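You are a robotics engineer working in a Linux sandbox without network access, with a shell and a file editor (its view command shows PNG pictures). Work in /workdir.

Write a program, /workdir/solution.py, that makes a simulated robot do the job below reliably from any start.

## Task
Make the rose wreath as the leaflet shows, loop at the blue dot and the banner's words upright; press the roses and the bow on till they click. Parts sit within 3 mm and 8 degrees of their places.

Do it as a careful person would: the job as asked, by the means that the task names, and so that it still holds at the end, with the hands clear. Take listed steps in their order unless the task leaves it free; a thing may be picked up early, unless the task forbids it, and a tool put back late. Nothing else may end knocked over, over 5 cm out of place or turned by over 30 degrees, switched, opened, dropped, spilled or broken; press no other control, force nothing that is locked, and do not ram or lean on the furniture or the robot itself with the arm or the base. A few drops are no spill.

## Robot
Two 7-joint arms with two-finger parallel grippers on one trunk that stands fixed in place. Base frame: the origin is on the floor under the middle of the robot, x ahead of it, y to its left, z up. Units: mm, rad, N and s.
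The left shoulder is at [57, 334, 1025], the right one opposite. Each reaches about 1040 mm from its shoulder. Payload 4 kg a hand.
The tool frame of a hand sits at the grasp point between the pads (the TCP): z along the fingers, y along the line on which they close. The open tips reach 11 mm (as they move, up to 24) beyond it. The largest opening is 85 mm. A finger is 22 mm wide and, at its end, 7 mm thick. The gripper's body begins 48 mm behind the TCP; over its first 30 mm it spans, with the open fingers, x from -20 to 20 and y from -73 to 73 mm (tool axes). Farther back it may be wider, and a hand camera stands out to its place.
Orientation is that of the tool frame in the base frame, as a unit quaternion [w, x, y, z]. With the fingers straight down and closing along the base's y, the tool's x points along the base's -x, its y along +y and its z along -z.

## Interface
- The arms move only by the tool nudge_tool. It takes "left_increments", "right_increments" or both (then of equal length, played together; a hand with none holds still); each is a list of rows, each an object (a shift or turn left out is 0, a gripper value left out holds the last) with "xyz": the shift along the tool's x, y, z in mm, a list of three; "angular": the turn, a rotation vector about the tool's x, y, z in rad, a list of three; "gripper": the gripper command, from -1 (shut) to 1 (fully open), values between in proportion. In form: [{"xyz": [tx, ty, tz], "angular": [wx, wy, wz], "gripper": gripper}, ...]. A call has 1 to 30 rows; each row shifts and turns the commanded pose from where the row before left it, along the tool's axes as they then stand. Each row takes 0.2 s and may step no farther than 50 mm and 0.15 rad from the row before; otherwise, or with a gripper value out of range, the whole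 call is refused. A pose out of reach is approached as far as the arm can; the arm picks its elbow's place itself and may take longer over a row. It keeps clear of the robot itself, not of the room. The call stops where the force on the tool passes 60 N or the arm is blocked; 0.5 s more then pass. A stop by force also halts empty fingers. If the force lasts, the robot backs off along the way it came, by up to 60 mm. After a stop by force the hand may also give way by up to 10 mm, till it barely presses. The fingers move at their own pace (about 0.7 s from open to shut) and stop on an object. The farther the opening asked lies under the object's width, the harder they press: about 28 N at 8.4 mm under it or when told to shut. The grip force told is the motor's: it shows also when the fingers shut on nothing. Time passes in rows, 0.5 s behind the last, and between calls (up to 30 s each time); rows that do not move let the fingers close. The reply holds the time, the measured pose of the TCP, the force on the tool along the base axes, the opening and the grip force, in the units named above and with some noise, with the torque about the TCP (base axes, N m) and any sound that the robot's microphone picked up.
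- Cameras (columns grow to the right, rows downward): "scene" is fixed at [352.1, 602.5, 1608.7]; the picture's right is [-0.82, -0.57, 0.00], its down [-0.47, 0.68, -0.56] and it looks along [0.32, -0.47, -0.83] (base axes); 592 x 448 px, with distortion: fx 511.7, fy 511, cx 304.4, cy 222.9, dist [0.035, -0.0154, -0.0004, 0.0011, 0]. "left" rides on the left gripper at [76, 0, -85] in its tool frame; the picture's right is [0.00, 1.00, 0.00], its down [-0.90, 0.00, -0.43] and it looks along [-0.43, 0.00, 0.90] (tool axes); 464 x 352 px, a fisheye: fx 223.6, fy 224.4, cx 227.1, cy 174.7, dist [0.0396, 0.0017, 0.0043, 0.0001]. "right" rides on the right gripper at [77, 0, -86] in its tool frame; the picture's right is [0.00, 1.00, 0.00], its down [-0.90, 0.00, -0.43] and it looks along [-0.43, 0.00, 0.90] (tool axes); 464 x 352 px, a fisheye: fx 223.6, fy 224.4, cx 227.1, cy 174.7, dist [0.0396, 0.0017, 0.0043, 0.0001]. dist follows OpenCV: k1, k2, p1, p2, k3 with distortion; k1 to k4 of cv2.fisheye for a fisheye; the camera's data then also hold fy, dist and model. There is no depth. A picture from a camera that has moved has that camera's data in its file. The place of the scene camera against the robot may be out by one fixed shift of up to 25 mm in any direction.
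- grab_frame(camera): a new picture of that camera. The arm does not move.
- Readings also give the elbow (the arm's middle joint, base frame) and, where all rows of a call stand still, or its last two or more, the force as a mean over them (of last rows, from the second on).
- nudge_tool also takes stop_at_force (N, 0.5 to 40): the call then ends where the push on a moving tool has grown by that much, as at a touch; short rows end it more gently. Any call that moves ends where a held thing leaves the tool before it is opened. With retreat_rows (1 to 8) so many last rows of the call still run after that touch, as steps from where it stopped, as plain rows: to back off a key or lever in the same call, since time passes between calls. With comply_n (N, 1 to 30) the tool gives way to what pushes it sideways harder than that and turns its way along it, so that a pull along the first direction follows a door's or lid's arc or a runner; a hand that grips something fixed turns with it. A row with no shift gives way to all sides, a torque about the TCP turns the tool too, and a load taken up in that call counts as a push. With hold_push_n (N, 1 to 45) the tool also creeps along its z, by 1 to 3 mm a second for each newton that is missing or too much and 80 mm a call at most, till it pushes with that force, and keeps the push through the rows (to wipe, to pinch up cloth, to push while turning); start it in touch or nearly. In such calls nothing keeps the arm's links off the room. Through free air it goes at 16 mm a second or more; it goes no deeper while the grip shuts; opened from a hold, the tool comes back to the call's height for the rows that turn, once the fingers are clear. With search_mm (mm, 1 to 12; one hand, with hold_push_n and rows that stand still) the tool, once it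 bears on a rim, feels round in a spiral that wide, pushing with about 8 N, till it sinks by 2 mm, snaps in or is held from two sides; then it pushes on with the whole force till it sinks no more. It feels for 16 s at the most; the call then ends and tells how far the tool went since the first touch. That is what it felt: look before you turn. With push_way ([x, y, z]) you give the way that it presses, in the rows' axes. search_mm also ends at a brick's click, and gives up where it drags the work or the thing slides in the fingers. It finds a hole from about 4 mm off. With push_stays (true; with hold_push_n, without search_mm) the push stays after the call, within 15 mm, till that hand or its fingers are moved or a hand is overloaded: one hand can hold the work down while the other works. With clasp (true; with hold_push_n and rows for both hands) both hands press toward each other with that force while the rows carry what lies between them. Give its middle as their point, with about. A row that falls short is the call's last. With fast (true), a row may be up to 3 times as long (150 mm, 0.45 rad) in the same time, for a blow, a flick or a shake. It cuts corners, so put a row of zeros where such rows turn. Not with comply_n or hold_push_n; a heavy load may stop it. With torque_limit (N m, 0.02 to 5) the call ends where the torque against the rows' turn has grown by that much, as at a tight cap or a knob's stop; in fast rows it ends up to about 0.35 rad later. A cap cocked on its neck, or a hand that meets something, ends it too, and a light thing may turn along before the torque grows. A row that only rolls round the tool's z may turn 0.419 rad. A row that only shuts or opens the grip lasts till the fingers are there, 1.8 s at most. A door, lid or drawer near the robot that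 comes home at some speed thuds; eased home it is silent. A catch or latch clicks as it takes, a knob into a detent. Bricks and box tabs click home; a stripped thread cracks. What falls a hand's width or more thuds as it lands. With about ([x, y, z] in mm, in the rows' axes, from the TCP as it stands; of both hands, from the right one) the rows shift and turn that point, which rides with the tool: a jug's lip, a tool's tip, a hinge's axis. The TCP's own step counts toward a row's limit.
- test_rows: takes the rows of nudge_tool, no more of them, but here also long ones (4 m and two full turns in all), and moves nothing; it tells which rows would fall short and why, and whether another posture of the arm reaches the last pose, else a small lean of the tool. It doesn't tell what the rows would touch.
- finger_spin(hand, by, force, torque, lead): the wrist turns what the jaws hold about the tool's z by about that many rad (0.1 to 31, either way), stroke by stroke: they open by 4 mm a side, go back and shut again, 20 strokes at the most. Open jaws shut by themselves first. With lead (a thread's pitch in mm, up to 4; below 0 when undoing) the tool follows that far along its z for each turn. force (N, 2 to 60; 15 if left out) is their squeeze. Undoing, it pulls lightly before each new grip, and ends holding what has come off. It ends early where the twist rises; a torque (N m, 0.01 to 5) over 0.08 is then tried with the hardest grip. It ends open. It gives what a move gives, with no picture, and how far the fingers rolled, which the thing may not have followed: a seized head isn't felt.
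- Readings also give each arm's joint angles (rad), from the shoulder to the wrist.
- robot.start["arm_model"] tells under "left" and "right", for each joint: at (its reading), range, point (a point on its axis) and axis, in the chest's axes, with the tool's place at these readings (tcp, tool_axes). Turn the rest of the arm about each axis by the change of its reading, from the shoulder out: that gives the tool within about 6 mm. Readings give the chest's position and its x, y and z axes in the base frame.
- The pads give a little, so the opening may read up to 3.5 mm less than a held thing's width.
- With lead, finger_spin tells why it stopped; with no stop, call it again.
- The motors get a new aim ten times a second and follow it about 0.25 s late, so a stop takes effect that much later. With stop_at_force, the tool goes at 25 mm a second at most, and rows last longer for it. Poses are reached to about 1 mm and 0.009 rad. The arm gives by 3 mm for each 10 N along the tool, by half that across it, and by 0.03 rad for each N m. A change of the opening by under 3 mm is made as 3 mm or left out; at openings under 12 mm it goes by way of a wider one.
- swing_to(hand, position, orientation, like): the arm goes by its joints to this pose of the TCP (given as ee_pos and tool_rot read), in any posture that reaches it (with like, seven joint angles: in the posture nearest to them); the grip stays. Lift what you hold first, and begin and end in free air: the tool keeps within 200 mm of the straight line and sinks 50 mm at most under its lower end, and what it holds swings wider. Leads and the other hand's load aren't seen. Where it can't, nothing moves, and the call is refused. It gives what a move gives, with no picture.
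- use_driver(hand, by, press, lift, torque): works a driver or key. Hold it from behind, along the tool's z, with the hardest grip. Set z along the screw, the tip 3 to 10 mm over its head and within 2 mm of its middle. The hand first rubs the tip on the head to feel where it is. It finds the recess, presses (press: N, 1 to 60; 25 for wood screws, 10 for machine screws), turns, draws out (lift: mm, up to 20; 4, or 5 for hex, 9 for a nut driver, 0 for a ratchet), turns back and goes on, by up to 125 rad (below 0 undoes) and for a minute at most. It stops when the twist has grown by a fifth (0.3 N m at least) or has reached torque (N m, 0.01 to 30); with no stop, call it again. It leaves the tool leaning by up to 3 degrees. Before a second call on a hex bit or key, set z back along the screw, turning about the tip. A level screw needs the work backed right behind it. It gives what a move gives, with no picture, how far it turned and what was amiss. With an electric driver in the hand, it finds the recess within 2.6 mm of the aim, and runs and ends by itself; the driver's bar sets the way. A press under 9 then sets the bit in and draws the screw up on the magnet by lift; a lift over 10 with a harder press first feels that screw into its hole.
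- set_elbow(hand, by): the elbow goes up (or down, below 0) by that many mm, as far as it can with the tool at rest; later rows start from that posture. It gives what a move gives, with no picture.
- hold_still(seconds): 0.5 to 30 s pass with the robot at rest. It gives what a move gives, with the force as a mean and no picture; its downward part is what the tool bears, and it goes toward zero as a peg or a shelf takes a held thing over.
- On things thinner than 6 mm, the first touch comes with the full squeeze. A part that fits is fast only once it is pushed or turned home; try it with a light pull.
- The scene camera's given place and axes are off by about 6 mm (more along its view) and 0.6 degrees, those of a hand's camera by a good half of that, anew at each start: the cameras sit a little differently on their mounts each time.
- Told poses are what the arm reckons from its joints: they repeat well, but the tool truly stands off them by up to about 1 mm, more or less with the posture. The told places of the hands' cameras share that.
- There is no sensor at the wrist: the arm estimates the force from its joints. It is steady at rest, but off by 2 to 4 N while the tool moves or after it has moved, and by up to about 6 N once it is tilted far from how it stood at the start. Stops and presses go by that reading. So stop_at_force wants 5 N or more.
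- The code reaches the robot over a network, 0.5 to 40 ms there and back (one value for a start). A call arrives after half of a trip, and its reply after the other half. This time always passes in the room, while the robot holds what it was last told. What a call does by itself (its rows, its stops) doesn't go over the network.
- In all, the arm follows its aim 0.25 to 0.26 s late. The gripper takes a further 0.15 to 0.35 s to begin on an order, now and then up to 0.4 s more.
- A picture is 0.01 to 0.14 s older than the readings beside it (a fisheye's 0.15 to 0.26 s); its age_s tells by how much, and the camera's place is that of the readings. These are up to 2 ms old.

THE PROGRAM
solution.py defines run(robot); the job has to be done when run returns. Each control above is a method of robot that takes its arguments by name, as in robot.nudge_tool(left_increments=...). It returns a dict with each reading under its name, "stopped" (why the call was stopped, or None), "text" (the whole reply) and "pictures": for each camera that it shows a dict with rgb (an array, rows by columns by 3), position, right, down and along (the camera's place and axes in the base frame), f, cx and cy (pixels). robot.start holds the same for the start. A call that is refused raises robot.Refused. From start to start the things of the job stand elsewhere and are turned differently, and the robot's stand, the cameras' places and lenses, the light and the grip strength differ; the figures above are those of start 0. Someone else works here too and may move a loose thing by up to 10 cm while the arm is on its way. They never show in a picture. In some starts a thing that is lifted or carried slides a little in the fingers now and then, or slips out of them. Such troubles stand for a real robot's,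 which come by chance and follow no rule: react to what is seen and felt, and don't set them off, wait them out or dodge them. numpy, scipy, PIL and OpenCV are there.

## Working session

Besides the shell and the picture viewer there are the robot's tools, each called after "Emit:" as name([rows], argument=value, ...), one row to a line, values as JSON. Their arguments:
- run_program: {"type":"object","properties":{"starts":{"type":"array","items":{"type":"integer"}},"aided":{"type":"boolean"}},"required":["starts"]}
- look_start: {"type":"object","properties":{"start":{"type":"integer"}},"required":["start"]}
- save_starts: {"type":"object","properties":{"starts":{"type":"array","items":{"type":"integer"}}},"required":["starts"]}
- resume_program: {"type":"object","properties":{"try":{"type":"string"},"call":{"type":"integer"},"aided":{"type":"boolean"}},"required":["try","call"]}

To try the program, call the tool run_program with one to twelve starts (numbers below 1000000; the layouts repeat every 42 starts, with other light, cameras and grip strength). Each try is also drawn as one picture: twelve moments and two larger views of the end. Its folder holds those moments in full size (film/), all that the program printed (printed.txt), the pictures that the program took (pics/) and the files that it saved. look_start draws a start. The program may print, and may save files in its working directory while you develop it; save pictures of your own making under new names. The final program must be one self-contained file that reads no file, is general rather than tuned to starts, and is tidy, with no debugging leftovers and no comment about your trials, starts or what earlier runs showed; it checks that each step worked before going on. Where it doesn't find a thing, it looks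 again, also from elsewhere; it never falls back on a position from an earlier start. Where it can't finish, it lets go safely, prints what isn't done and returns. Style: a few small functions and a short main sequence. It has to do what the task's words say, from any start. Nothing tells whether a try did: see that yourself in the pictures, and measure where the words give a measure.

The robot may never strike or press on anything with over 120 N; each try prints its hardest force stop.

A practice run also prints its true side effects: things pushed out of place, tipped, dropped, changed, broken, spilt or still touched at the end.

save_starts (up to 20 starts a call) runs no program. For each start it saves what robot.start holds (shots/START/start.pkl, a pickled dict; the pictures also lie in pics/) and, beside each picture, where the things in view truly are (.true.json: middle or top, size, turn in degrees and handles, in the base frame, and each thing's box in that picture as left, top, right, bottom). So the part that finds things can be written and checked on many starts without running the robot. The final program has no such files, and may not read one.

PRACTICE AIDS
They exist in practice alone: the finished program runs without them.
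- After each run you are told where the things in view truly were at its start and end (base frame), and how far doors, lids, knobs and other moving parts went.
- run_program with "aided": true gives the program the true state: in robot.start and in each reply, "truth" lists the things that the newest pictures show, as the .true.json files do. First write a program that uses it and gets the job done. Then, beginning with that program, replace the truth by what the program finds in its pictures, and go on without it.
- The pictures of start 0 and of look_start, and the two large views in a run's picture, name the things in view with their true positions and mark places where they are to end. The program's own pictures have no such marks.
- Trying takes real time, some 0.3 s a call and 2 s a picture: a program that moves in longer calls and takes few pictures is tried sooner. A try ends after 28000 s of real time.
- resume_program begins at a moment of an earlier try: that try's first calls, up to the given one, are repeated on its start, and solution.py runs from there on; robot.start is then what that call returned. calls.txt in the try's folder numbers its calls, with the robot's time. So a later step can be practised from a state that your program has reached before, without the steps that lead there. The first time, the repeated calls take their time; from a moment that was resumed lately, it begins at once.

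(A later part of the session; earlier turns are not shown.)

```bash
cd /workdir && ls && wc -l p/*.py hooks.py && cat p/1_base.py p/2_view.py p/3_kinds.py
```

```text
base0.py
bowhull.npy
build.sh
cal.pkl
cal32.pkl
cal32b.pkl
calib0.py
cam.py
crops.py
data.py
dev.py
ed.py
fitbow.py
hooks.py
hull.py
lf.py
mont.py
ov.py
p
pics
reach.py
runs
shots
solution.py
src
st.py
start0
t1.py
t10.py
t11.py
t12.py
t13.py
t14.py
t15.py
t16.py
t17.py
t18.py
t19.py
t2.py
t20.py
t21.py
t22.py
t23.py
t24.py
t25.py
t26.py
t27.py
t3.py
t4.py
t5.py
t6.py
t7.py
t8.py
t9.py
tab.py
v
vf.py
vv.py
  104 p/1_base.py
  122 p/2_view.py
   81 p/3_kinds.py
  104 p/4_fit.py
  135 p/5_hoop.py
  157 p/6_arm.py
  547 p/7_job.py
   13 p/9_main.py
   56 hooks.py
 1319 total
from contextlib import suppress
from functools import cache
from itertools import product

import cv2
import numpy as np
from scipy import ndimage
from scipy.optimize import least_squares
from scipy.spatial.transform import Rotation

TABLE, BOARD, HOOP_TOP, PEG_TOP = 750., 756., 760., 780.5
HOOP_OUT, HOOP_IN, PEG_CIRCLE, DOT = 114., 70.8, 92., 11.7
SHOULDER = {'left': np.array([60., 330., 1025.]), 'right': np.array([60., -330., 1025.])}
UP = np.array([0., 0., 1.])
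DOWN = np.diag([-1., 1., -1.])
ELBOW_UP = [-.4, .5, -.9, 1.5, .4, 1.4, 2.5]
CAMERA_AT = np.array([76.8, 0., -85.5])
CAMERA_AXES = Rotation.from_euler('zy', [90, -25.485], degrees=True).as_matrix()


class Trouble(Exception):
    """A step did not go as expected."""


# ---------------------------------------------------------------- geometry

def frame(at=(0, 0, 0), axes=np.eye(3)):
    pose = np.eye(4)
    pose[:3, :3], pose[:3, 3] = axes, at
    return pose


def turn(axis, degrees):
    i, j = {'x': (1, 2), 'y': (2, 0), 'z': (0, 1)}[axis]
    c, s = np.cos(np.radians(degrees)), np.sin(np.radians(degrees))
    pose = np.eye(4)
    pose[[i, i, j, j], [i, j, i, j]] = c, -s, s, c
    return pose


def carry(pose, points):
    return points @ np.swapaxes(pose[..., :3, :3], -1, -2) + (pose[:3, 3] if pose.ndim == 2 else pose[..., None, :3, 3])


def raised(pose, by):
    return frame(by * UP) @ pose


def tool_pose(at, heading, tilt=0, lean=0):
    """Fingers down, turned to a heading, tilted about their closing line and leant across it."""
    return frame(at) @ turn('z', heading) @ turn('y', -tilt) @ turn('x', lean) @ frame(axes=DOWN)


def unit(degrees):
    a = np.radians(degrees)
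    return np.stack([np.cos(a), np.sin(a), 0 * a], -1)


def heading_of(v):
    return np.degrees(np.arctan2(v[..., 1], v[..., 0]))


def slant_of(pose):
    return np.degrees(np.arccos(np.clip(pose[..., 2, 2], -1, 1)))


def wrapped(degrees, period=360):
    return (degrees + period / 2) % period - period / 2


def angle_between(a, b):
    return np.degrees(np.arccos(np.clip(((a * b)[..., :3, :3].sum((-1, -2)) - 1) / 2, -1, 1)))


def apart(a, b):
    return np.linalg.norm((np.asarray(a) - b)[..., :2], axis=-1)


def box(xs, ys, zs):
    return np.array(list(product(xs, ys, zs)), float)


def lathe(*rings):
    return np.concatenate([r * unit(np.arange(0, 360, 20.)) + z * UP for r, z in rings])


def level_grid(low, high, z, step):
    x, y = np.meshgrid(np.arange(low[0], high[0], step), np.arange(low[1], high[1], step), indexing='ij')
    return np.stack([x, y, np.full_like(x, z)], -1)


def tip_reach(opening):
    return np.interp(opening, [0, 16, 30, 44, 60, 85], [24.1, 24.3, 23.6, 22.1, 18.9, 10.8])


def finger_pieces(opening):
    """Convex pieces that hold the fingers, in the tool frame."""
    y, z = opening / 2, tip_reach(opening)
    one = [box((-11, 11), (y, y + 7), (z - 38, z)),
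           np.r_[box((-8, 8), (y + 6, y + 12), (z - 7,)), box((-13, 13), (y + 4, y + 19), (z - 44,))],
           np.r_[box((-15, 15), (y + 3, y + 36), (z - 46,)), box((-19, 19), (7, 52 + y / 2), (-72,))]]
    return one + [piece * [1, -1, 1] for piece in one]


# ---------------------------------------------------------------- pictures

def ramp(value, low, high):
    return np.clip((value - low) / (high - low), 0, 1)


def fill(image, pixels, value):
    cv2.fillConvexPoly(image, cv2.convexHull(np.int32(pixels * 16)), value, cv2.LINE_8, 4)


class View:
    """One picture of a hand camera, with the means to go between pixels and places."""

    def __init__(self, picture, opening):
        self.raw = picture['rgb'].astype(np.float32)
        self.focal = np.array([picture['f'], picture['fy']])
        self.centre = np.array([picture['cx'], picture['cy']])
        self.dist, self.opening = picture['dist'], opening
        axes = np.array([picture['right'], picture['down'], picture['along']]).T
        self.tool = frame(picture['position'], Rotation.from_matrix(axes @ CAMERA_AXES.T).as_matrix()) @ frame(-CAMERA_AT)
        self.correct(np.zeros(6), np.ones(3))

    def mount(self, error):
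        """Applies the error of the camera's mount: three shifts in mm and three turns in 1/100 rad."""
        self.at = carry(self.tool, CAMERA_AT + error[:3])
        self.axes = self.tool[:3, :3] @ Rotation.from_rotvec(error[3:] / 100).as_matrix() @ CAMERA_AXES
        return self

    def correct(self, error, gains):
        self.mount(error)
        self.rgb, self.masks, self.taken = self.raw * np.float32(gains), {}, {}
        v, u = np.indices(self.raw.shape[:2])
        hidden = np.uint8((np.hypot(u - self.centre[0], v - self.centre[1]) > 240) | (v > 305))
        for piece in finger_pieces(self.opening):
            fill(hidden, self.pixels(carry(self.tool, piece)), 1)
        hidden[[0, -1]] = hidden[:, [0, -1]] = 1
        self.open = np.float32(1 - cv2.dilate(hidden, np.ones((5, 5))))
        self.bare = self.open.copy()
        return self

    def stretch(self, angle):
        return np.polyval([*self.dist[::-1], 1], angle * angle)

    def pixels(self, points):
        q = (points - self.at) @ self.axes
        r = np.hypot(q[..., :1], q[..., 1:2]) + 1e-9
        angle = np.minimum(np.arctan2(r, q[..., 2:]), 1.5)
        return self.centre + self.focal * q[..., :2] * angle * self.stretch(angle) / r

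    def on_level(self, pixels, z):
        q = (pixels - self.centre) / self.focal
        angle = r = np.hypot(q[..., :1], q[..., 1:]) + 1e-9
        for _ in range(5):
            angle = r / self.stretch(angle)
        ray = np.concatenate([q / r * np.sin(angle), np.cos(angle)], -1) @ self.axes.T
        return self.at + ray * (z - self.at[2]) / ray[..., 2:]

    def sample(self, image, points):
        uv = np.float32(self.pixels(points))
        flat = uv.reshape(-1, uv.shape[-2], 2)
        return cv2.remap(image, flat[..., 0], flat[..., 1], cv2.INTER_LINEAR).reshape(uv.shape[:-1] + image.shape[2:])

    def ignore(self, colour, points):
        fill(self.taken.setdefault(colour, np.zeros_like(self.open)), self.pixels(points), 1)

    def disregard(self, kind, pose):
        """Marks where a known part shows, so that it is not taken for another part or for the hoop."""
        points = carry(pose, kind.points)
        for span, index in kind.spans:
            if index is not None:
                self.ignore(kind.colours[index], points[span])
                fill(self.bare, self.pixels(points[span]), 0)

    def clear(self, colour):
        """Where a colour can tell something of a loose part."""
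        return self.open * (1 - cv2.dilate(self.taken.get(colour, 0 * self.open), disc(7)))

    def mask(self, colour):
        """How much each pixel has of a colour, from 0 to 1."""
        if colour not in self.masks:
            red, green, blue = np.moveaxis(cv2.GaussianBlur(self.rgb, (0, 0), .7), -1, 0)
            light = red + green + blue + 6
            self.masks[colour] = np.float32(COLOURS[colour]((red - green) / light, (blue - green) / light, np.log(light)))
        return self.masks[colour]


def disc(size):
    return cv2.getStructuringElement(cv2.MORPH_ELLIPSE, (size, size))


def closed(image, kernel):
    return cv2.morphologyEx(image, cv2.MORPH_CLOSE, kernel)


def opened(image, kernel):
    return cv2.morphologyEx(image, cv2.MORPH_OPEN, kernel)


def white_petals(a, b, light):
    """They have the table's hue, but are full of edges, and either amid the board or dark and with fine folds."""
    hue = ramp(a - b, .21, .15) * ramp(abs(a - .04), .07, .04) * ramp(b, -.03, -.05)
    edges = cv2.erode(closed(cv2.GaussianBlur(np.hypot(*np.gradient(light)), (0, 0), 1), disc(15)), disc(5))
    folds = hue * ramp(closed(light, disc(9)) - light, .02, .06)
    dark = ramp(light - np.percentile(light, 90), -.2, -.5) * cv2.dilate(opened(closed(folds, disc(13)), disc(11)), disc(7))
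    amid = closed(opened(COLOURS['board'](a, b, light), disc(7)), np.ones((61, 61)))
    return opened(closed(hue * ramp(edges, .012, .028) * np.maximum(dark, amid), disc(5)), disc(7))


# a and b are the shares by which red and blue exceed green, light is the logarithm of the brightness
COLOURS = {
    'green': lambda a, b, light: ramp(a, .01, -.08) * ramp(b, -.03, -.07),
    'blue': lambda a, b, light: ramp(b - a, -.04, .12) * ramp(b, -.08, -.03),
    'yellow': lambda a, b, light: ramp(b, -.13, -.21) * ramp(a, 0, .04),
    'reddish': lambda a, b, light: ramp(a + b, .02, .09) * ramp(a, .03, .07),
    'deep red': lambda a, b, light: ramp(a, .26, .34),
    'white': white_petals,
    'paper': lambda a, b, light: ramp(b, -.055, -.038) * ramp(a, -.05, -.02) * ramp(a, .10, .06),
    'table': lambda a, b, light: ramp(a - b, .18, .15) * ramp(light - np.percentile(light, 90), -1., -.8),
    'board': lambda a, b, light: ramp(abs(a - .13), .06, .04) * ramp(abs(b + .12), .055, .04),
}


# ---------------------------------------------------------------- the parts

class Kind:
    """A sort of part. Its frame has the origin under its hole, z up and y along the line on which the fingers close.

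    pieces: convex point sets, each with the index of its colour (None for a hole)
    period: the turn after which it looks the same; headings: the turns at which it can be held or put on
    contact, depth: how high it is held and how far the finger tips go past that
    gap, squeeze: the opening to come down with, and the ones to close to till the grip is firm
    give: a tilt and a lean of the hand against the part that are still comfortable
    flats: where it can be pinched along its z when it lies on its side
    seat, twist: its height on the wreath and its turn from the peg's radius; top: where it is pressed, if it clicks
    """

    def __init__(self, name, colours, pieces, *, period, headings, contact, depth, gap, squeeze, give, seat, twist, flats=(), top=None):
        self.name, self.colours, self.period, self.headings = name, colours, period, headings
        self.contact, self.depth, self.gap, self.squeeze, self.give = contact * UP, depth, gap, squeeze, give
        self.seat, self.twist, self.flats, self.top = seat, twist, flats, top
        self.points = np.concatenate([points for points, _ in pieces])
        self.middle = (self.points.min(0) + self.points.max(0)) / 2
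        ends = np.cumsum([0] + [len(points) for points, _ in pieces])
        self.spans = [(slice(a, b), index) for a, b, (_, index) in zip(ends, ends[1:], pieces)]

    def footprint(self, heading, step):
        """The part seen from above, on a grid of that step."""
        half = int(np.abs(self.points).max() / step) + 6
        image = np.zeros((2 * half + 1,) * 2, np.uint8)
        for span, index in self.spans:
            if index == 0:
                fill(image, carry(turn('z', heading), self.points[span])[:, 1::-1] / step + half, 1)
        return image


def banner_pieces():
    strips = [(box((x, x + 20.5), (-14, 14), (0, 3)), 0) for x in np.arange(-102.5, 102, 20.5)]
    return strips + [(lathe((3.5, 1.5)) + (x, 0, 0), None) for x in (-90.6, 90.6)]


def loop_pieces():
    ring = [np.array([r * unit(a + b) + (32.6, 0, z) for b in (0, 30) for r in (8, 13.1) for z in (.7, 2.7)]) for a in range(0, 360, 30)]
    return [(points, 0) for points in [lathe((7.7, 0), (7.7, 10.6)), box((6, 22), (-5, 5), (.7, 2.7))] + ring]


def leaf_pieces():
    blade = np.array([(x, side * y, 6.4) for x, y in ((6, 2), (18.4, 10.8), (28.2, 8.7), (40, 0)) for side in (-1, 1)])
    return [(lathe((7.5, 0), (7.5, 7.4)), 0), (blade, 0), (blade * [-1, 1, 1], 0)]


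def rose_pieces():
    petal = np.array([r * unit(a) + 26.1 * UP for r, a in ((10, 0), (24.5, 9), (24.5, -9), (21.9, 28), (21.9, -28))] + [(9, 0, 12)])
    bloom = [lathe((13.5, 10.3), (20.5, 26), (19.5, 28.5), (11.6, 33.1))] + [carry(turn('z', a), petal) for a in range(0, 360, 72)]
    return [(lathe((6.8, 0), (6.8, 10.3)), 1)] + [(points, 0) for points in bloom]


def bow_pieces():
    t = np.linspace(0, np.pi, 9)
    edge = np.c_[29.6 * np.sin(t), 4.5 + 7.1 * np.sin(t), 15.8 + 9.3 * np.sin(2 * t) * np.abs(np.sin(t)) ** 1.2]
    half = [np.r_[edge[i:i + 2], edge[i:i + 2] * [1, -1, 1]] for i in range(8)]
    half.append(carry(turn('z', 23), np.r_[box((-5, 6), (0,), (11.6,)), box((-5, 6), (-34,), (7.7,))]))
    ribbon = half + [points * [-1, 1, 1] for points in half] + [box((-5.6, 5.6), (-7.2, 7.2), (11, 22.6))]
    return [(lathe((6.8, 0), (6.8, 10.3)), 1)] + [(points, 0) for points in ribbon]


BANNER = Kind('banner', ['paper'], banner_pieces(), period=180, headings=[0], contact=1.5, depth=6, gap=45, squeeze=[26],
              give=(14, 3), seat=760, twist=-90)
LOOP = Kind('loop', ['blue'], loop_pieces(), period=360, headings=[0], contact=6.5, depth=4.5, gap=30, squeeze=[0],
            give=(14, 3), seat=760, twist=0, flats=[(0, 0, 5), (32, 0, 2)])
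LEAF = Kind('leaf pair', ['green'], leaf_pieces(), period=180, headings=[0, 180], contact=4.5, depth=3.5, gap=30, squeeze=[0],
            give=(14, 3), seat=763, twist=20, flats=[(0, 0, 4), (22, 0, 6), (-22, 0, 6)])
BOW = Kind('bow', ['blue', 'green'], bow_pieces(), period=360, headings=[0], contact=18, depth=5, gap=34, squeeze=[19.5, 16.3, 13],
           give=(12, 5), seat=772, twist=-90, flats=[(0, 0, 11)], top=25)
WHITE, PINK, YELLOW, RED = ROSES = [
    Kind(name + ' rose', [colour, 'green'], rose_pieces(), period=72, headings=range(0, 360, 15), contact=28, depth=16, gap=58,
         squeeze=[46, 42.8, 39.5], give=(25, 0), seat=772, twist=0, top=35.5)
    for name, colour in (('white', 'white'), ('pink', 'reddish'), ('yellow', 'yellow'), ('red', 'reddish'))]

# The leaflet's steps; pegs count anticlockwise from the blue dot.
STEPS = ([(BANNER, 0), (LOOP, 0)] + [(LEAF, peg) for peg in range(1, 9)]
         + [(WHITE, 1), (WHITE, 6), (PINK, 2), (PINK, 5), (YELLOW, 3), (YELLOW, 8), (RED, 4), (RED, 7), (BOW, 0)])
```

```bash
cd /workdir && cat p/4_fit.py p/5_hoop.py
```

```text
# ---------------------------------------------------------------- finding parts in pictures

class Patch:
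    """The piece of a picture round a part, to be compared with the part's outline."""

    def __init__(self, view, kind, pose, margin=16):
        self.view, self.kind = view, kind
        uv = view.pixels(carry(pose, kind.points))
        self.low = np.clip(uv.min(0) - margin, 0, np.subtract(view.open.shape[::-1], 24)).astype(int)
        high = np.maximum(uv.max(0) + margin, self.low + 16).astype(int)
        window = np.s_[self.low[1]:high[1], self.low[0]:high[0]]
        self.weight = np.dstack([view.clear(colour)[window] * weight for colour, weight in zip(kind.colours, (1, 1.7))])
        self.seen = np.dstack([view.mask(colour)[window] for colour in kind.colours])

    def drawn(self, pose):
        points = carry(pose, self.kind.points)
        uv = (self.view.pixels(points) - self.low) * 3 + 1
        distance = np.linalg.norm(points - self.view.at, axis=1)
        image = np.zeros(np.multiply(self.seen.shape, (3, 3, 1)), np.uint8)
        for span, index in sorted(self.kind.spans, key=lambda piece: 0 if piece[1] is None else -distance[piece[0]].mean()):
            fill(image, uv[span], (255 * (index == 0), 255 * (index == 1)))
        small = cv2.resize(image, self.seen.shape[1::-1], interpolation=cv2.INTER_AREA)
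        return cv2.GaussianBlur(np.float32(small) / 255, (0, 0), .8).reshape(self.seen.shape)

    def residual(self, pose, blur):
        return cv2.GaussianBlur((self.drawn(pose) - self.seen) * self.weight, (0, 0), blur).ravel()

    def misfit(self, pose):
        """How much of the part and its near surroundings disagrees with the picture, as a share of the part."""
        drawn = self.drawn(pose)
        near = cv2.dilate(drawn.sum(-1), np.ones((13, 13)))[..., None] > .5
        return ((((drawn - self.seen) * self.weight) ** 2 * near).sum() + 30) / ((drawn * self.weight).sum() + 30)


def fit(kind, views, pose, slack, blurs=(3, 3, 1.5, 1.5, 1.5, .7, .7, .7)):
    """Moves a pose till the part's outline matches the views; slack is how far off it may be, in mm and degrees about its axes."""
    patches = [Patch(view, kind, pose) for view in views]
    stiffness = 8 / np.square(slack)

    def posed(x):
        return pose @ frame(kind.contact + x[:3], Rotation.from_rotvec(np.radians(x[3:])).as_matrix()) @ frame(-kind.contact)

    def residual(x, blur):
        return np.concatenate([patch.residual(posed(x), blur) for patch in patches])

    x = np.zeros(6)
    for count, blur in enumerate(blurs):
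        steps = np.array([.7, .7, .9, 2, 2, 1.5]) * (-1) ** count
        now = residual(x, blur)
        slope = np.array([(residual(x + step, blur) - now) for step in np.diag(steps)]) / steps[:, None]
        x -= np.clip(np.linalg.solve(slope @ slope.T + np.diag(stiffness), slope @ now + stiffness * x), -5 * abs(steps), 5 * abs(steps))
    return posed(x), max(patch.misfit(posed(x)) for patch in patches)


def drift(before, after, pixel):
    """By how many pixels the pattern round a pixel has moved between two pictures, and how alike they are there."""
    def pattern(view, size):
        light = np.log(cv2.getRectSubPix(view.raw.sum(-1), (size, size), tuple(map(float, pixel))) + 20)
        return np.tanh(15 * (cv2.GaussianBlur(light, (0, 0), 1) - cv2.GaussianBlur(light, (0, 0), 2.5)))

    _, likeness, _, at = cv2.minMaxLoc(cv2.matchTemplate(pattern(after, 65), pattern(before, 45), cv2.TM_CCOEFF_NORMED))
    return apart(at, 10), likeness


def overlay(views, colour, grid):
    """A colour's map on a level grid, taken mostly from the views that look straight down on each place."""
    total, weights = 0, 1e-9
    for view in views:
        weight = view.sample(view.clear(colour), grid) * (100 / np.linalg.norm(grid - view.at, axis=-1)) ** 5
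        total, weights = total + weight * view.sample(view.mask(colour), grid), weights + weight
    return np.float32(total / weights)


def sightings(kind, views, centre, reach, step=3.):
    """Rough poses at which the views show something like the part, the likeliest first."""
    grid = level_grid(centre - reach - 110, centre + reach + 110, BOARD + 8 + .6 * kind.contact[2], step)
    seen = overlay(views, kind.colours[0], grid)
    headings = np.arange(0, kind.period, 6 if kind is BANNER else 12)
    scores = []
    for heading in headings:
        inside = kind.footprint(heading, step)
        around = cv2.dilate(inside, np.ones((7, 7))) - inside
        scores.append(cv2.filter2D(seen, -1, inside / inside.sum() - around / around.sum()))
    score, best = np.max(scores, 0), np.argmax(scores, 0)
    peaks = (score == ndimage.maximum_filter(score, int(50 / step))) & (score > .18) & (np.abs(grid - centre)[..., :2].max(-1) < reach)
    if kind in (PINK, RED):
        peaks &= (cv2.blur(overlay(views, 'deep red', grid), (7, 7)) > .5 * cv2.blur(seen, (7, 7))) == (kind is RED)
    order = np.argsort(-score[peaks])
    return [frame([*at[:2], BOARD + (0 if kind.top else 8)]) @ turn('z', heading)
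            for at, heading in zip(grid[peaks][order], headings[best[peaks]][order])]


def identify(kind, views, pose):
    """Tries a part in all orientations about a rough pose; gives the pose that suits the views best, and its misfit."""
    pose, _ = fit(kind, views, pose, (10, 10, 20, 6, 6, 20), (5, 4, 4, 3, 3, 2))
    patches = [Patch(view, kind, pose, 40) for view in views]
    guesses = [frame(carry(pose, kind.middle), axes) @ frame(-kind.middle) for axes in Rotation.random(900, 0).as_matrix()]
    guesses.sort(key=lambda guess: sum(np.square(patch.residual(guess, 4)).sum() for patch in patches))
    guesses[14:] = [pose, pose @ frame(kind.middle) @ turn('x', 180) @ frame(-kind.middle)]
    tries = [fit(kind, views, guess, (8, 8, 8, 20, 20, 20), (4, 3, 3, 2, 2, 1.5, 1.5)) for guess in guesses]
    note('tries', *sorted({(round(float(m), 3), int(slant_of(p))) for p, m in tries})[:8])
    return min(tries, key=lambda found: found[1] + slant_of(found[0]) / 20000)


# ---------------------------------------------------------------- the hoop and the room round it

def hoop_pose(x):
    return frame([x[0], x[1], 0]) @ turn('z', x[2])


def place_of(hoop, kind, peg):
    """Where a part belongs on the wreath."""
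    radius = PEG_CIRCLE * np.cos(np.radians(80)) if kind is BANNER else PEG_CIRCLE
    return hoop_pose(hoop) @ turn('z', 40 * peg) @ frame([radius, 0, kind.seat]) @ turn('z', kind.twist)


def spot_hoop(views):
    """Rough place of the hoop: where an outer and an inner circle of edges lie, turned to where the band is bluest."""
    grid = level_grid((330, -420), (980, 420), HOOP_TOP - 2, 3.)
    k = level_grid((-126, -126), (127, 127), 0, 3.)
    r = apart(k, 0) + 1e-6
    ring = np.exp(-(r - HOOP_OUT) ** 2 / 18) / HOOP_OUT - np.exp(-(r - HOOP_IN) ** 2 / 18) / HOOP_IN
    ring /= np.abs(ring).sum()
    score = 0
    for view in views:
        gx, gy = np.gradient(cv2.GaussianBlur(np.log(view.sample(view.raw, grid)[..., 2] + 10), (0, 0), 1))
        size = np.hypot(gx, gy) + .03
        score = score + cv2.filter2D(gx / size, -1, ring * k[..., 0] / r) + cv2.filter2D(gy / size, -1, ring * k[..., 1] / r)
    centre = grid[np.unravel_index(score.argmax(), score.shape)]
    band = centre + np.linspace(82, 102, 6)[:, None, None] * unit(np.arange(360.))
    blueness = 0
    for view in views:
        red, _, blue = np.moveaxis(view.sample(view.raw, band) + 10, -1, 0)
        blueness = blueness + (view.sample(view.open, band) * np.maximum(0, np.log(blue / red))).mean(0)
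    return np.r_[centre[:2], ndimage.gaussian_filter1d(blueness, 5, mode='wrap').argmax()], score.max() / len(views)


def hoop_circles(hoop):
    centre = np.r_[hoop[:2], HOOP_TOP]
    return (centre, HOOP_OUT), (centre, HOOP_IN), (centre + (PEG_CIRCLE + .7) * unit(hoop[2]), DOT)


def edge_pixels(view, centre, radius, reach):
    """Pixels on the outline of the hoop or of the blue dot, near where it is expected; their heights; and pixels per mm there."""
    out = unit(np.arange(0, 360, 6 if radius == DOT else 2))
    rim = centre + radius * out
    out = -out if radius == HOOP_IN else out
    if radius != DOT:
        rim[((view.at - rim) * out).sum(1) > 0, 2] = TABLE
    steps = np.arange(-reach - 2, reach + 2.1, .25)
    along = np.cross(out, UP)[:, None, None] * np.linspace(-1, 1, 5)[:, None, None] * min(1.5, radius / 15)
    colour = view.sample(view.rgb, rim[:, None, None] + out[:, None, None] * steps[:, None] + along).mean(1) + 3
    red, green, blue = np.moveaxis(colour, -1, 0)
    level = (red - blue) / colour.sum(-1) if radius == DOT else blue / blue.mean(1, keepdims=True)
    slope = ndimage.gaussian_filter1d(level, 2, axis=1, order=1)
    row, peak = np.arange(len(out)), slope[:, 8:-8].argmax(1) + 8
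    a, b, c = (slope[row, peak + i] for i in (-1, 0, 1))
    found = rim + out * (steps[peak] + .25 * np.clip(.5 * (a - c) / (a - 2 * b + c - 1e-9), -1, 1))[:, None]
    inside, outside = (np.log(colour[row, peak + i] / green[row, peak + i, None]) for i in (-8, 8))
    good = (b > .01) & (b >= np.maximum(a, c)) & (view.sample(view.bare, found) > .9)
    if radius == DOT:
        good &= (inside[:, 2] > inside[:, 0]) & (outside[:, 0] > outside[:, 2])
    else:
        good &= (abs(inside[:, 0] - .2) < .15) & (outside[:, 2] > inside[:, 2] + .08) & (outside[:, 2] < -.12)
    found -= .7 * out * (found[:, 2:] == TABLE)  # the width of the shadow at the foot
    pixels = view.pixels(found)
    return pixels[good], found[good, 2:], apart(view.pixels(found + out), pixels)[good]


def fit_hoop(views, hoop, reaches, calibrate=False):
    """Fits the hoop's x, y and turn to its edges, and with calibrate also the camera's mount. Tells how many edge points agree."""
    x = np.r_[hoop, np.zeros(6 * calibrate)]
    slack = np.array([5, 5, 1, 6, 6, 6, 1.5, 1.5, 1.5])[:len(x)]

    def gaps(x):
        seen = [view.mount(x[3:]) if calibrate else view for view in views]
        return np.concatenate([(apart(view.on_level(pixels, z), centre) - radius) * scale for view, found in zip(seen, edges)
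                               for (pixels, z, scale), (centre, radius) in zip(found, hoop_circles(x))])

    for reach in reaches:
        edges = [[edge_pixels(view, *circle, reach) for circle in hoop_circles(x)] for view in views]
        before = np.r_[x[:3], np.zeros(6 * calibrate)]
        x = least_squares(lambda x: np.r_[gaps(x), (x - before) / slack], x, loss='soft_l1', f_scale=.5).x
        agreeing = (abs(gaps(x)) < .8).sum()
    return x, agreeing


def spot_peg(view, tip, ground, base):
    """Where the tip of a free peg shows, near where it is expected; None if it does not.

    The peg rises from that height, out of a pale or blue disc of radius base, or else out of a collar or the banner.
    """
    grid = level_grid(tip - 30, tip + 30, PEG_TOP, .25)
    k = level_grid((-22, -22), (22.1, 22.1), 0, .25)
    foot = (view.at - tip) * (PEG_TOP - ground) / (view.at[2] - ground)
    shaft = np.min([apart(k, share * foot) for share in np.linspace(0, 1, 11)], 0) < 3
    red, green, blue = np.moveaxis(np.log(view.sample(view.rgb, grid) + 5), -1, 0)
    if base:
        beyond = apart(k, foot) * (view.at[2] - ground) / (view.at[2] - PEG_TOP) - base
        inside, around = (abs(beyond + 1.5) < 1.5) & ~shaft, (abs(beyond - 1.5) < 1.5) & ~shaft
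        image = 2 * blue - 1.4 * red
    else:
        inside, around = shaft, (apart(k, foot) < 6) & ~shaft
        image = np.clip(2 * red - green - blue, -.2, .5) * .7 + .3 * red * (ground > 765)
    score = cv2.filter2D(image, -1, inside / inside.sum() - around / around.sum())
    score[apart(grid, tip) > 9] = 0
    found = grid[np.unravel_index(score.argmax(), score.shape)]
    note('peg', found - tip, score.max(), foot)
    return found if score.max() > (.33 if ground > 765 else .18) else None


def white_balance(views, hoop):
    """Gains that give the hoop's band its known colour."""
    band = np.r_[hoop[:2], HOOP_TOP] + np.array([80, 105.])[:, None, None] * unit(np.arange(0, 360, 6.))
    colours = np.concatenate([view.sample(view.raw, band)[view.sample(view.open, band) > .9] for view in views]) + 1
    return np.exp([.17, 0, -.41] - np.median(np.log(colours / colours[:, 1:2]), 0))


class Skyline:
    """How high pale things such as the leaflet may stand: every line of sight that ends on bare wood lowers it."""

    LOW, STEP = np.array([150., -850.]), 8.

    def __init__(self):
        self.grid = level_grid(self.LOW, (1100, 850), 0, self.STEP)
        self.height = np.where(self.grid[..., 0] < 400, TABLE, 1040.)

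    def carve(self, view):
        wood = opened(np.uint8((cv2.blur(view.mask('paper'), (5, 5)) < .5) & (view.open > 0)), np.ones((21, 21)))
        labels, _ = ndimage.label(wood)
        wood = np.float32(wood & (np.bincount(labels.ravel()) > 6000)[labels])
        for z in np.arange(TABLE, view.at[2] - 40, 10):
            self.height[(view.sample(wood, self.grid + z * UP) > .9) & (self.height > z)] = z

    def at(self, points):
        index = np.clip(np.round((points[..., :2] - self.LOW) / self.STEP), 0, np.subtract(self.height.shape, 1)).astype(int)
        return self.height[index[..., 0], index[..., 1]]
```

```bash
cd /workdir && cat p/6_arm.py hooks.py
```

```text
# ---------------------------------------------------------------- the arms

def hand_points(opening):
    """Points on the outside of the hand and its camera, in the tool frame."""
    y, z = opening / 2, tip_reach(opening)
    return np.r_[box((-11, 11), (-y - 8, y + 8), (z,)), box((-11, 11), (-y - 14, y + 14), (z - 20,)),
                 box((-15, 15), (-y - 34, y + 34), (z - 46,)), box((-20, 20), (-58 - y / 3, 58 + y / 3), (-55,)),
                 box((-42, 42), (-35, 35), (-90, -170, -300)), box((60, 100), (-22, 22), (-66,))]


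def clash(tools, opening, obstacles):
    """By how many mm some points reach into the way of the fingers, for each pose of the tool."""
    x, y, z = np.moveaxis((obstacles - tools[:, None, :3, 3]) @ tools[:, :3, :3], -1, 0)
    behind = tip_reach(opening) - z
    return np.min([13 + .1 * behind - abs(x), opening / 2 + 9 + .55 * behind - abs(y), behind + 1], 0).max(1, initial=0)


class Arm:
    def __init__(self, robot, side, skyline):
        self.robot, self.side, self.skyline, self.reply = robot, side, skyline, robot.start
        self.sign = 1 if side == 'left' else -1
        self.error, self.gains = np.zeros(6), np.ones(3)
        self.pose = self.measured()
        self.clicked, self.held, self.taken_from, self.at_grip = False, None, None, None
        self.survey, self.leads, self.board = [], {}, None

    def read(self, name):
        return np.array(self.reply[f'{self.side}_{name}'], float)

    def measured(self):
        return frame(self.read('ee_pos'), Rotation.from_quat(np.roll(self.read('tool_rot'), -1)).as_matrix())

    def wrist(self, pose):
        return pose[..., :3, 3] - 309.5 * pose[..., :3, 2] - SHOULDER[self.side]

    def roll(self, pose):
        """The heading against the arm's own direction, counted so that the last joint works from 25 to 280 degrees."""
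        across = pose[..., :3, 1]
        return (self.sign * (heading_of(across) - 90 - heading_of(self.wrist(pose))) + 27) % 360 - 27

    def heading(self, pose):
        return heading_of(self.wrist(pose)) + self.sign * self.roll(pose)

    def angles(self, pose):
        """The tool's spin, counted the way round that the wrist allows, and its slant about the base's x and y; in degrees."""
        slant = Rotation.align_vectors(-pose[:3, 2], UP)[0]
        spin = heading_of(slant.inv().apply(-pose[:3, 0]))
        return np.r_[self.heading(pose) + wrapped(spin - self.heading(pose)), slant.as_rotvec(degrees=True)[:2]]

    def strain(self, poses, opening, others=(), own=None):
        """How awkward poses are, for reach and for what stands round them; over about 10 is not to be tried."""
        reach = np.linalg.norm(self.wrist(poses) + 30 * UP, axis=-1)
        cost = np.maximum(0, reach - 700) ** 2 / 60 + np.maximum(0, 400 - reach) / 10
        cost += np.maximum(0, abs(self.roll(poses) - 152) - 120) ** 2 / 15 + (slant_of(poses) - 180) ** 2 / 500
        points = carry(poses, hand_points(opening))
        ground = self.skyline.at(points) + 4
        if own is not None:
            ground[apart(points, own) < 42] = TABLE
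        for other in others:
            ground = np.maximum(ground, other[2] - 6 * np.maximum(0, apart(points, other) - 25))
        sunk = np.maximum(ground, TABLE + 25) - points[..., 2]
        sunk[..., :8] = np.where(ground > TABLE + 25, sunk, 0)[..., :8]
        return cost + np.minimum(np.maximum(0, sunk).max(-1), 60) / 2

    def play(self, rows, **options):
        for first in range(0, len(rows), 30):
            self.reply = self.robot.nudge_tool(**{self.side + '_increments': rows[first:first + 30]}, **options)
            self.clicked |= 'snap' in str(self.reply.get('heard'))
            if self.reply['stopped'] or 'out of reach' in self.reply['text']:
                self.pose = self.measured()
            if self.reply['stopped']:
                return False
        return True

    def rows(self, pose, step=45.):
        """Rows along a straight line, turning the way round that the wrist allows."""
        first, last = np.r_[self.pose[:3, 3], self.angles(self.pose)], np.r_[pose[:3, 3], self.angles(pose)]
        count = int(max(np.linalg.norm((last - first)[:3]) / step, abs(last - first)[3:].sum() / 8)) + 1
        way = [frame(x[:3], Rotation.from_rotvec([*x[4:], 0], degrees=True).as_matrix()) @ tool_pose([0, 0, 0], x[3])
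               for x in np.linspace(first, last, count + 1)]
        self.pose = pose
        return [{'xyz': step[:3, 3].tolist(), 'angular': Rotation.from_matrix(step[:3, :3]).as_rotvec().tolist()}
                for step in (np.linalg.inv(a) @ b for a, b in zip(way, way[1:]))]

    def go(self, *way, step=45., **options):
        """Goes through poses in free air and makes sure that it got there."""
        if not self.play([row for pose in way for row in self.rows(pose, step)] + [{}, {}], **options):
            raise Trouble(f'the {self.side} arm was stopped: {self.reply["stopped"]}')
        measured = self.measured()
        if np.linalg.norm((measured - way[-1])[:3, 3]) > 5 or angle_between(measured, way[-1]) > 3:
            self.pose = measured
            raise Trouble(f'the {self.side} arm did not get to {way[-1][:3, 3].round()}')
        turned = Rotation.from_matrix(measured[:3, :3] @ self.pose[:3, :3].T).as_rotvec()
        self.pose = frame((.7 * self.pose + .3 * measured)[:3, 3], Rotation.from_rotvec(.3 * turned).as_matrix() @ self.pose[:3, :3])

    def swing(self, pose):
        """Goes to a pose in free air by the joints, into the posture from which the wrist turns farthest."""
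        turned = np.roll(Rotation.from_matrix(pose[:3, :3]).as_quat(), 1)
        try:
            self.reply = self.robot.swing_to(hand=self.side, position=pose[:3, 3].tolist(), orientation=turned.tolist(), like=ELBOW_UP)
            self.pose = self.measured()
        except self.robot.Refused as e:
            note('refused', e)
            pass
        note('swung', self.read('joint angles'))
        self.travel(pose)

    def settle(self, pose):
        """Goes to a pose close by and takes out what the joints leave over."""
        for _ in range(3):
            self.go(pose, step=10)
            if apart(self.read('ee_pos'), pose[:3, 3]) < .4:
                break
            self.pose = frame(self.read('ee_pos'), self.pose[:3, :3])

    def travel(self, pose, height=875.):
        """Up, across at a height of the TCP, and down."""
        way = []
        for end in (self.pose, pose):
            if end[2, 3] < height:
                over = raised(end, height - end[2, 3])
                wrist = self.wrist(over)
                way.append(frame(-max(0, np.linalg.norm(wrist) - 722) * unit(heading_of(wrist))) @ over)
        self.go(*way, pose)

    def feel(self, pose, force, step=5.):
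        """Moves gently toward a pose; tells whether it got there without meeting that force."""
        return self.play(self.rows(pose, step) + [{}], stop_at_force=force)

    def grip(self, opening):
        self.play([{'gripper': opening / 42.5 - 1}, {}])

    def holding(self):
        return self.read('grasp_force') > 2 and self.read('opening') > 3

    def look(self):
        picture = self.robot.grab_frame(camera=self.side)['pictures'][self.side]
        return View(picture, float(self.read('opening'))).correct(self.error, self.gains)

    def look_at(self, target, distance, heading=None, aside=0, ahead=-.17):
        """Takes a picture of a place from above, at about that heading if one is given; None if it is out of reach."""
        heading = self.heading(self.pose) if heading is None else heading
        eye = CAMERA_AT + distance * np.array([ahead, aside, .985])
        options = [(tool_pose(target, heading + by, tilt) @ frame(-eye), abs(by) / 60) for by in range(-180, 180, 15) for tilt in (0, 10, 20, 30)]
        poses, costs = map(np.array, zip(*options))
        costs += self.strain(poses, self.read('opening'))
        if costs.min() > 12:
            return None
        self.travel(poses[costs.argmin()])
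        view = self.look()
        self.skyline.carve(view)
        return view

    def park(self):
        self.travel(tool_pose([420, 450 * self.sign, 1000], 45 * self.sign), 920)




# ---- development hooks
import pickle, sys, traceback
_LOG=open('log.txt','w'); _REC=[]; _R=[None]; _N=[0]; _T=[0]
def _f(a):
    if isinstance(a,np.ndarray) and a.shape==(4,4):
        return '<%.1f %.1f %.1f|%.1f %.1f %.1f>'%(*a[:3,3],*Rotation.from_matrix(a[:3,:3]).as_euler('ZYX',degrees=True))
    if isinstance(a,np.ndarray) and a.ndim: return '['+' '.join('%.1f'%v for v in a.ravel())+']'
    if isinstance(a,(float,np.floating,np.ndarray)): return '%.2f'%a
    return str(a)
def note(*a): _LOG.write('c%d '%_N[0]+' '.join(map(_f,a))+'\n'); _LOG.flush()
_print=print
def print(*a): _print(*a); note('!!',*a)
class _Robot:
    def __init__(s,r): s.r=r; s.start=r.start; s.Refused=r.Refused; s.pic=0
    def __getattr__(s,n):
        def f(**k):
            _N[0]+=1; r=getattr(s.r,n)(**k); _R[0]=r; _T[0]=r.get('time',_T[0])
            if n!='grab_frame' and n!='test_rows' and (r.get('stopped') or 'heard' in r or 'out of reach' in r['text']): note('   event',r.get('stopped'),r.get('heard'),('OOR '+' '.join(l for l in r['text'].split('\n') if 'out of reach' in l)[:400]+str(r['left_joint angles'])+str(r['right_joint angles']))*('out of reach' in r['text']))
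            return r
        return f
_VIEWS=[]
_look=Arm.look
def look(s):
    v=_look(s); v.n=len(_VIEWS); p=_R[0]['pictures'][s.side]
    _VIEWS.append(dict(pic=dict(p,rgb=cv2.imencode('.png',p['rgb'])[1]),opening=v.opening,error=s.error,gains=s.gains,side=s.side,truth=_R[0].get('truth'),call=_N[0])); note('   view',v.n,s.side,v.tool[:3,3],s.angles(v.tool)); return v
Arm.look=look
_fit=fit
def fit(kind,views,pose,slack,*a):
    r=_fit(kind,views,pose,slack,*a); _REC.append((sys._getframe(1).f_code.co_name,kind.name,[v.n for v in views],pose,slack,r,_N[0])); return r
_fh=fit_hoop
def fit_hoop(views,hoop,*a,**k):
    r=_fh(views,hoop,*a,**k); note('hoop',[v.n for v in views],r[0],r[1]); return r
_put=put_on
def put_on(bench,kind,peg):
    note('=====',kind.name,peg,'t',_T[0]); _B[0]=bench; _put(bench,kind,peg)
_B=[None]
_run=run
import os
DROP=0.0
_dice=np.random.default_rng()
_play=Arm.play
def play(s,rows,**k):
    fn=sys._getframe(2).f_code.co_name, sys._getframe(3).f_code.co_name
    if DROP and fn==('travel','line_up') and len(rows)>8 and s.holding() and _dice.random()<DROP:
        n=int(_dice.integers(max(2,len(rows)//3),len(rows)-1)); op=float(s.read('opening'))+14
        rows=[dict(r) for r in rows[:n+1]]; rows[max(0,n-2)]['gripper']=op/42.5-1
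        _play(s,rows); s.pose=s.measured(); s.reply=dict(s.reply,stopped='TEST DROP'); return False
    return _play(s,rows,**k)
Arm.play=play
def run(robot):
    try: _run(_Robot(robot))
    except Exception: _print(traceback.format_exc()[-900:]); note('!! CRASH',traceback.format_exc())
    note('end t',_T[0])
    pickle.dump(dict(views=_VIEWS,fits=_REC,sky=_B[0] and _B[0].skyline.height,hoop=_B[0] and _B[0].hoop),open('rec.pkl','wb'))
```

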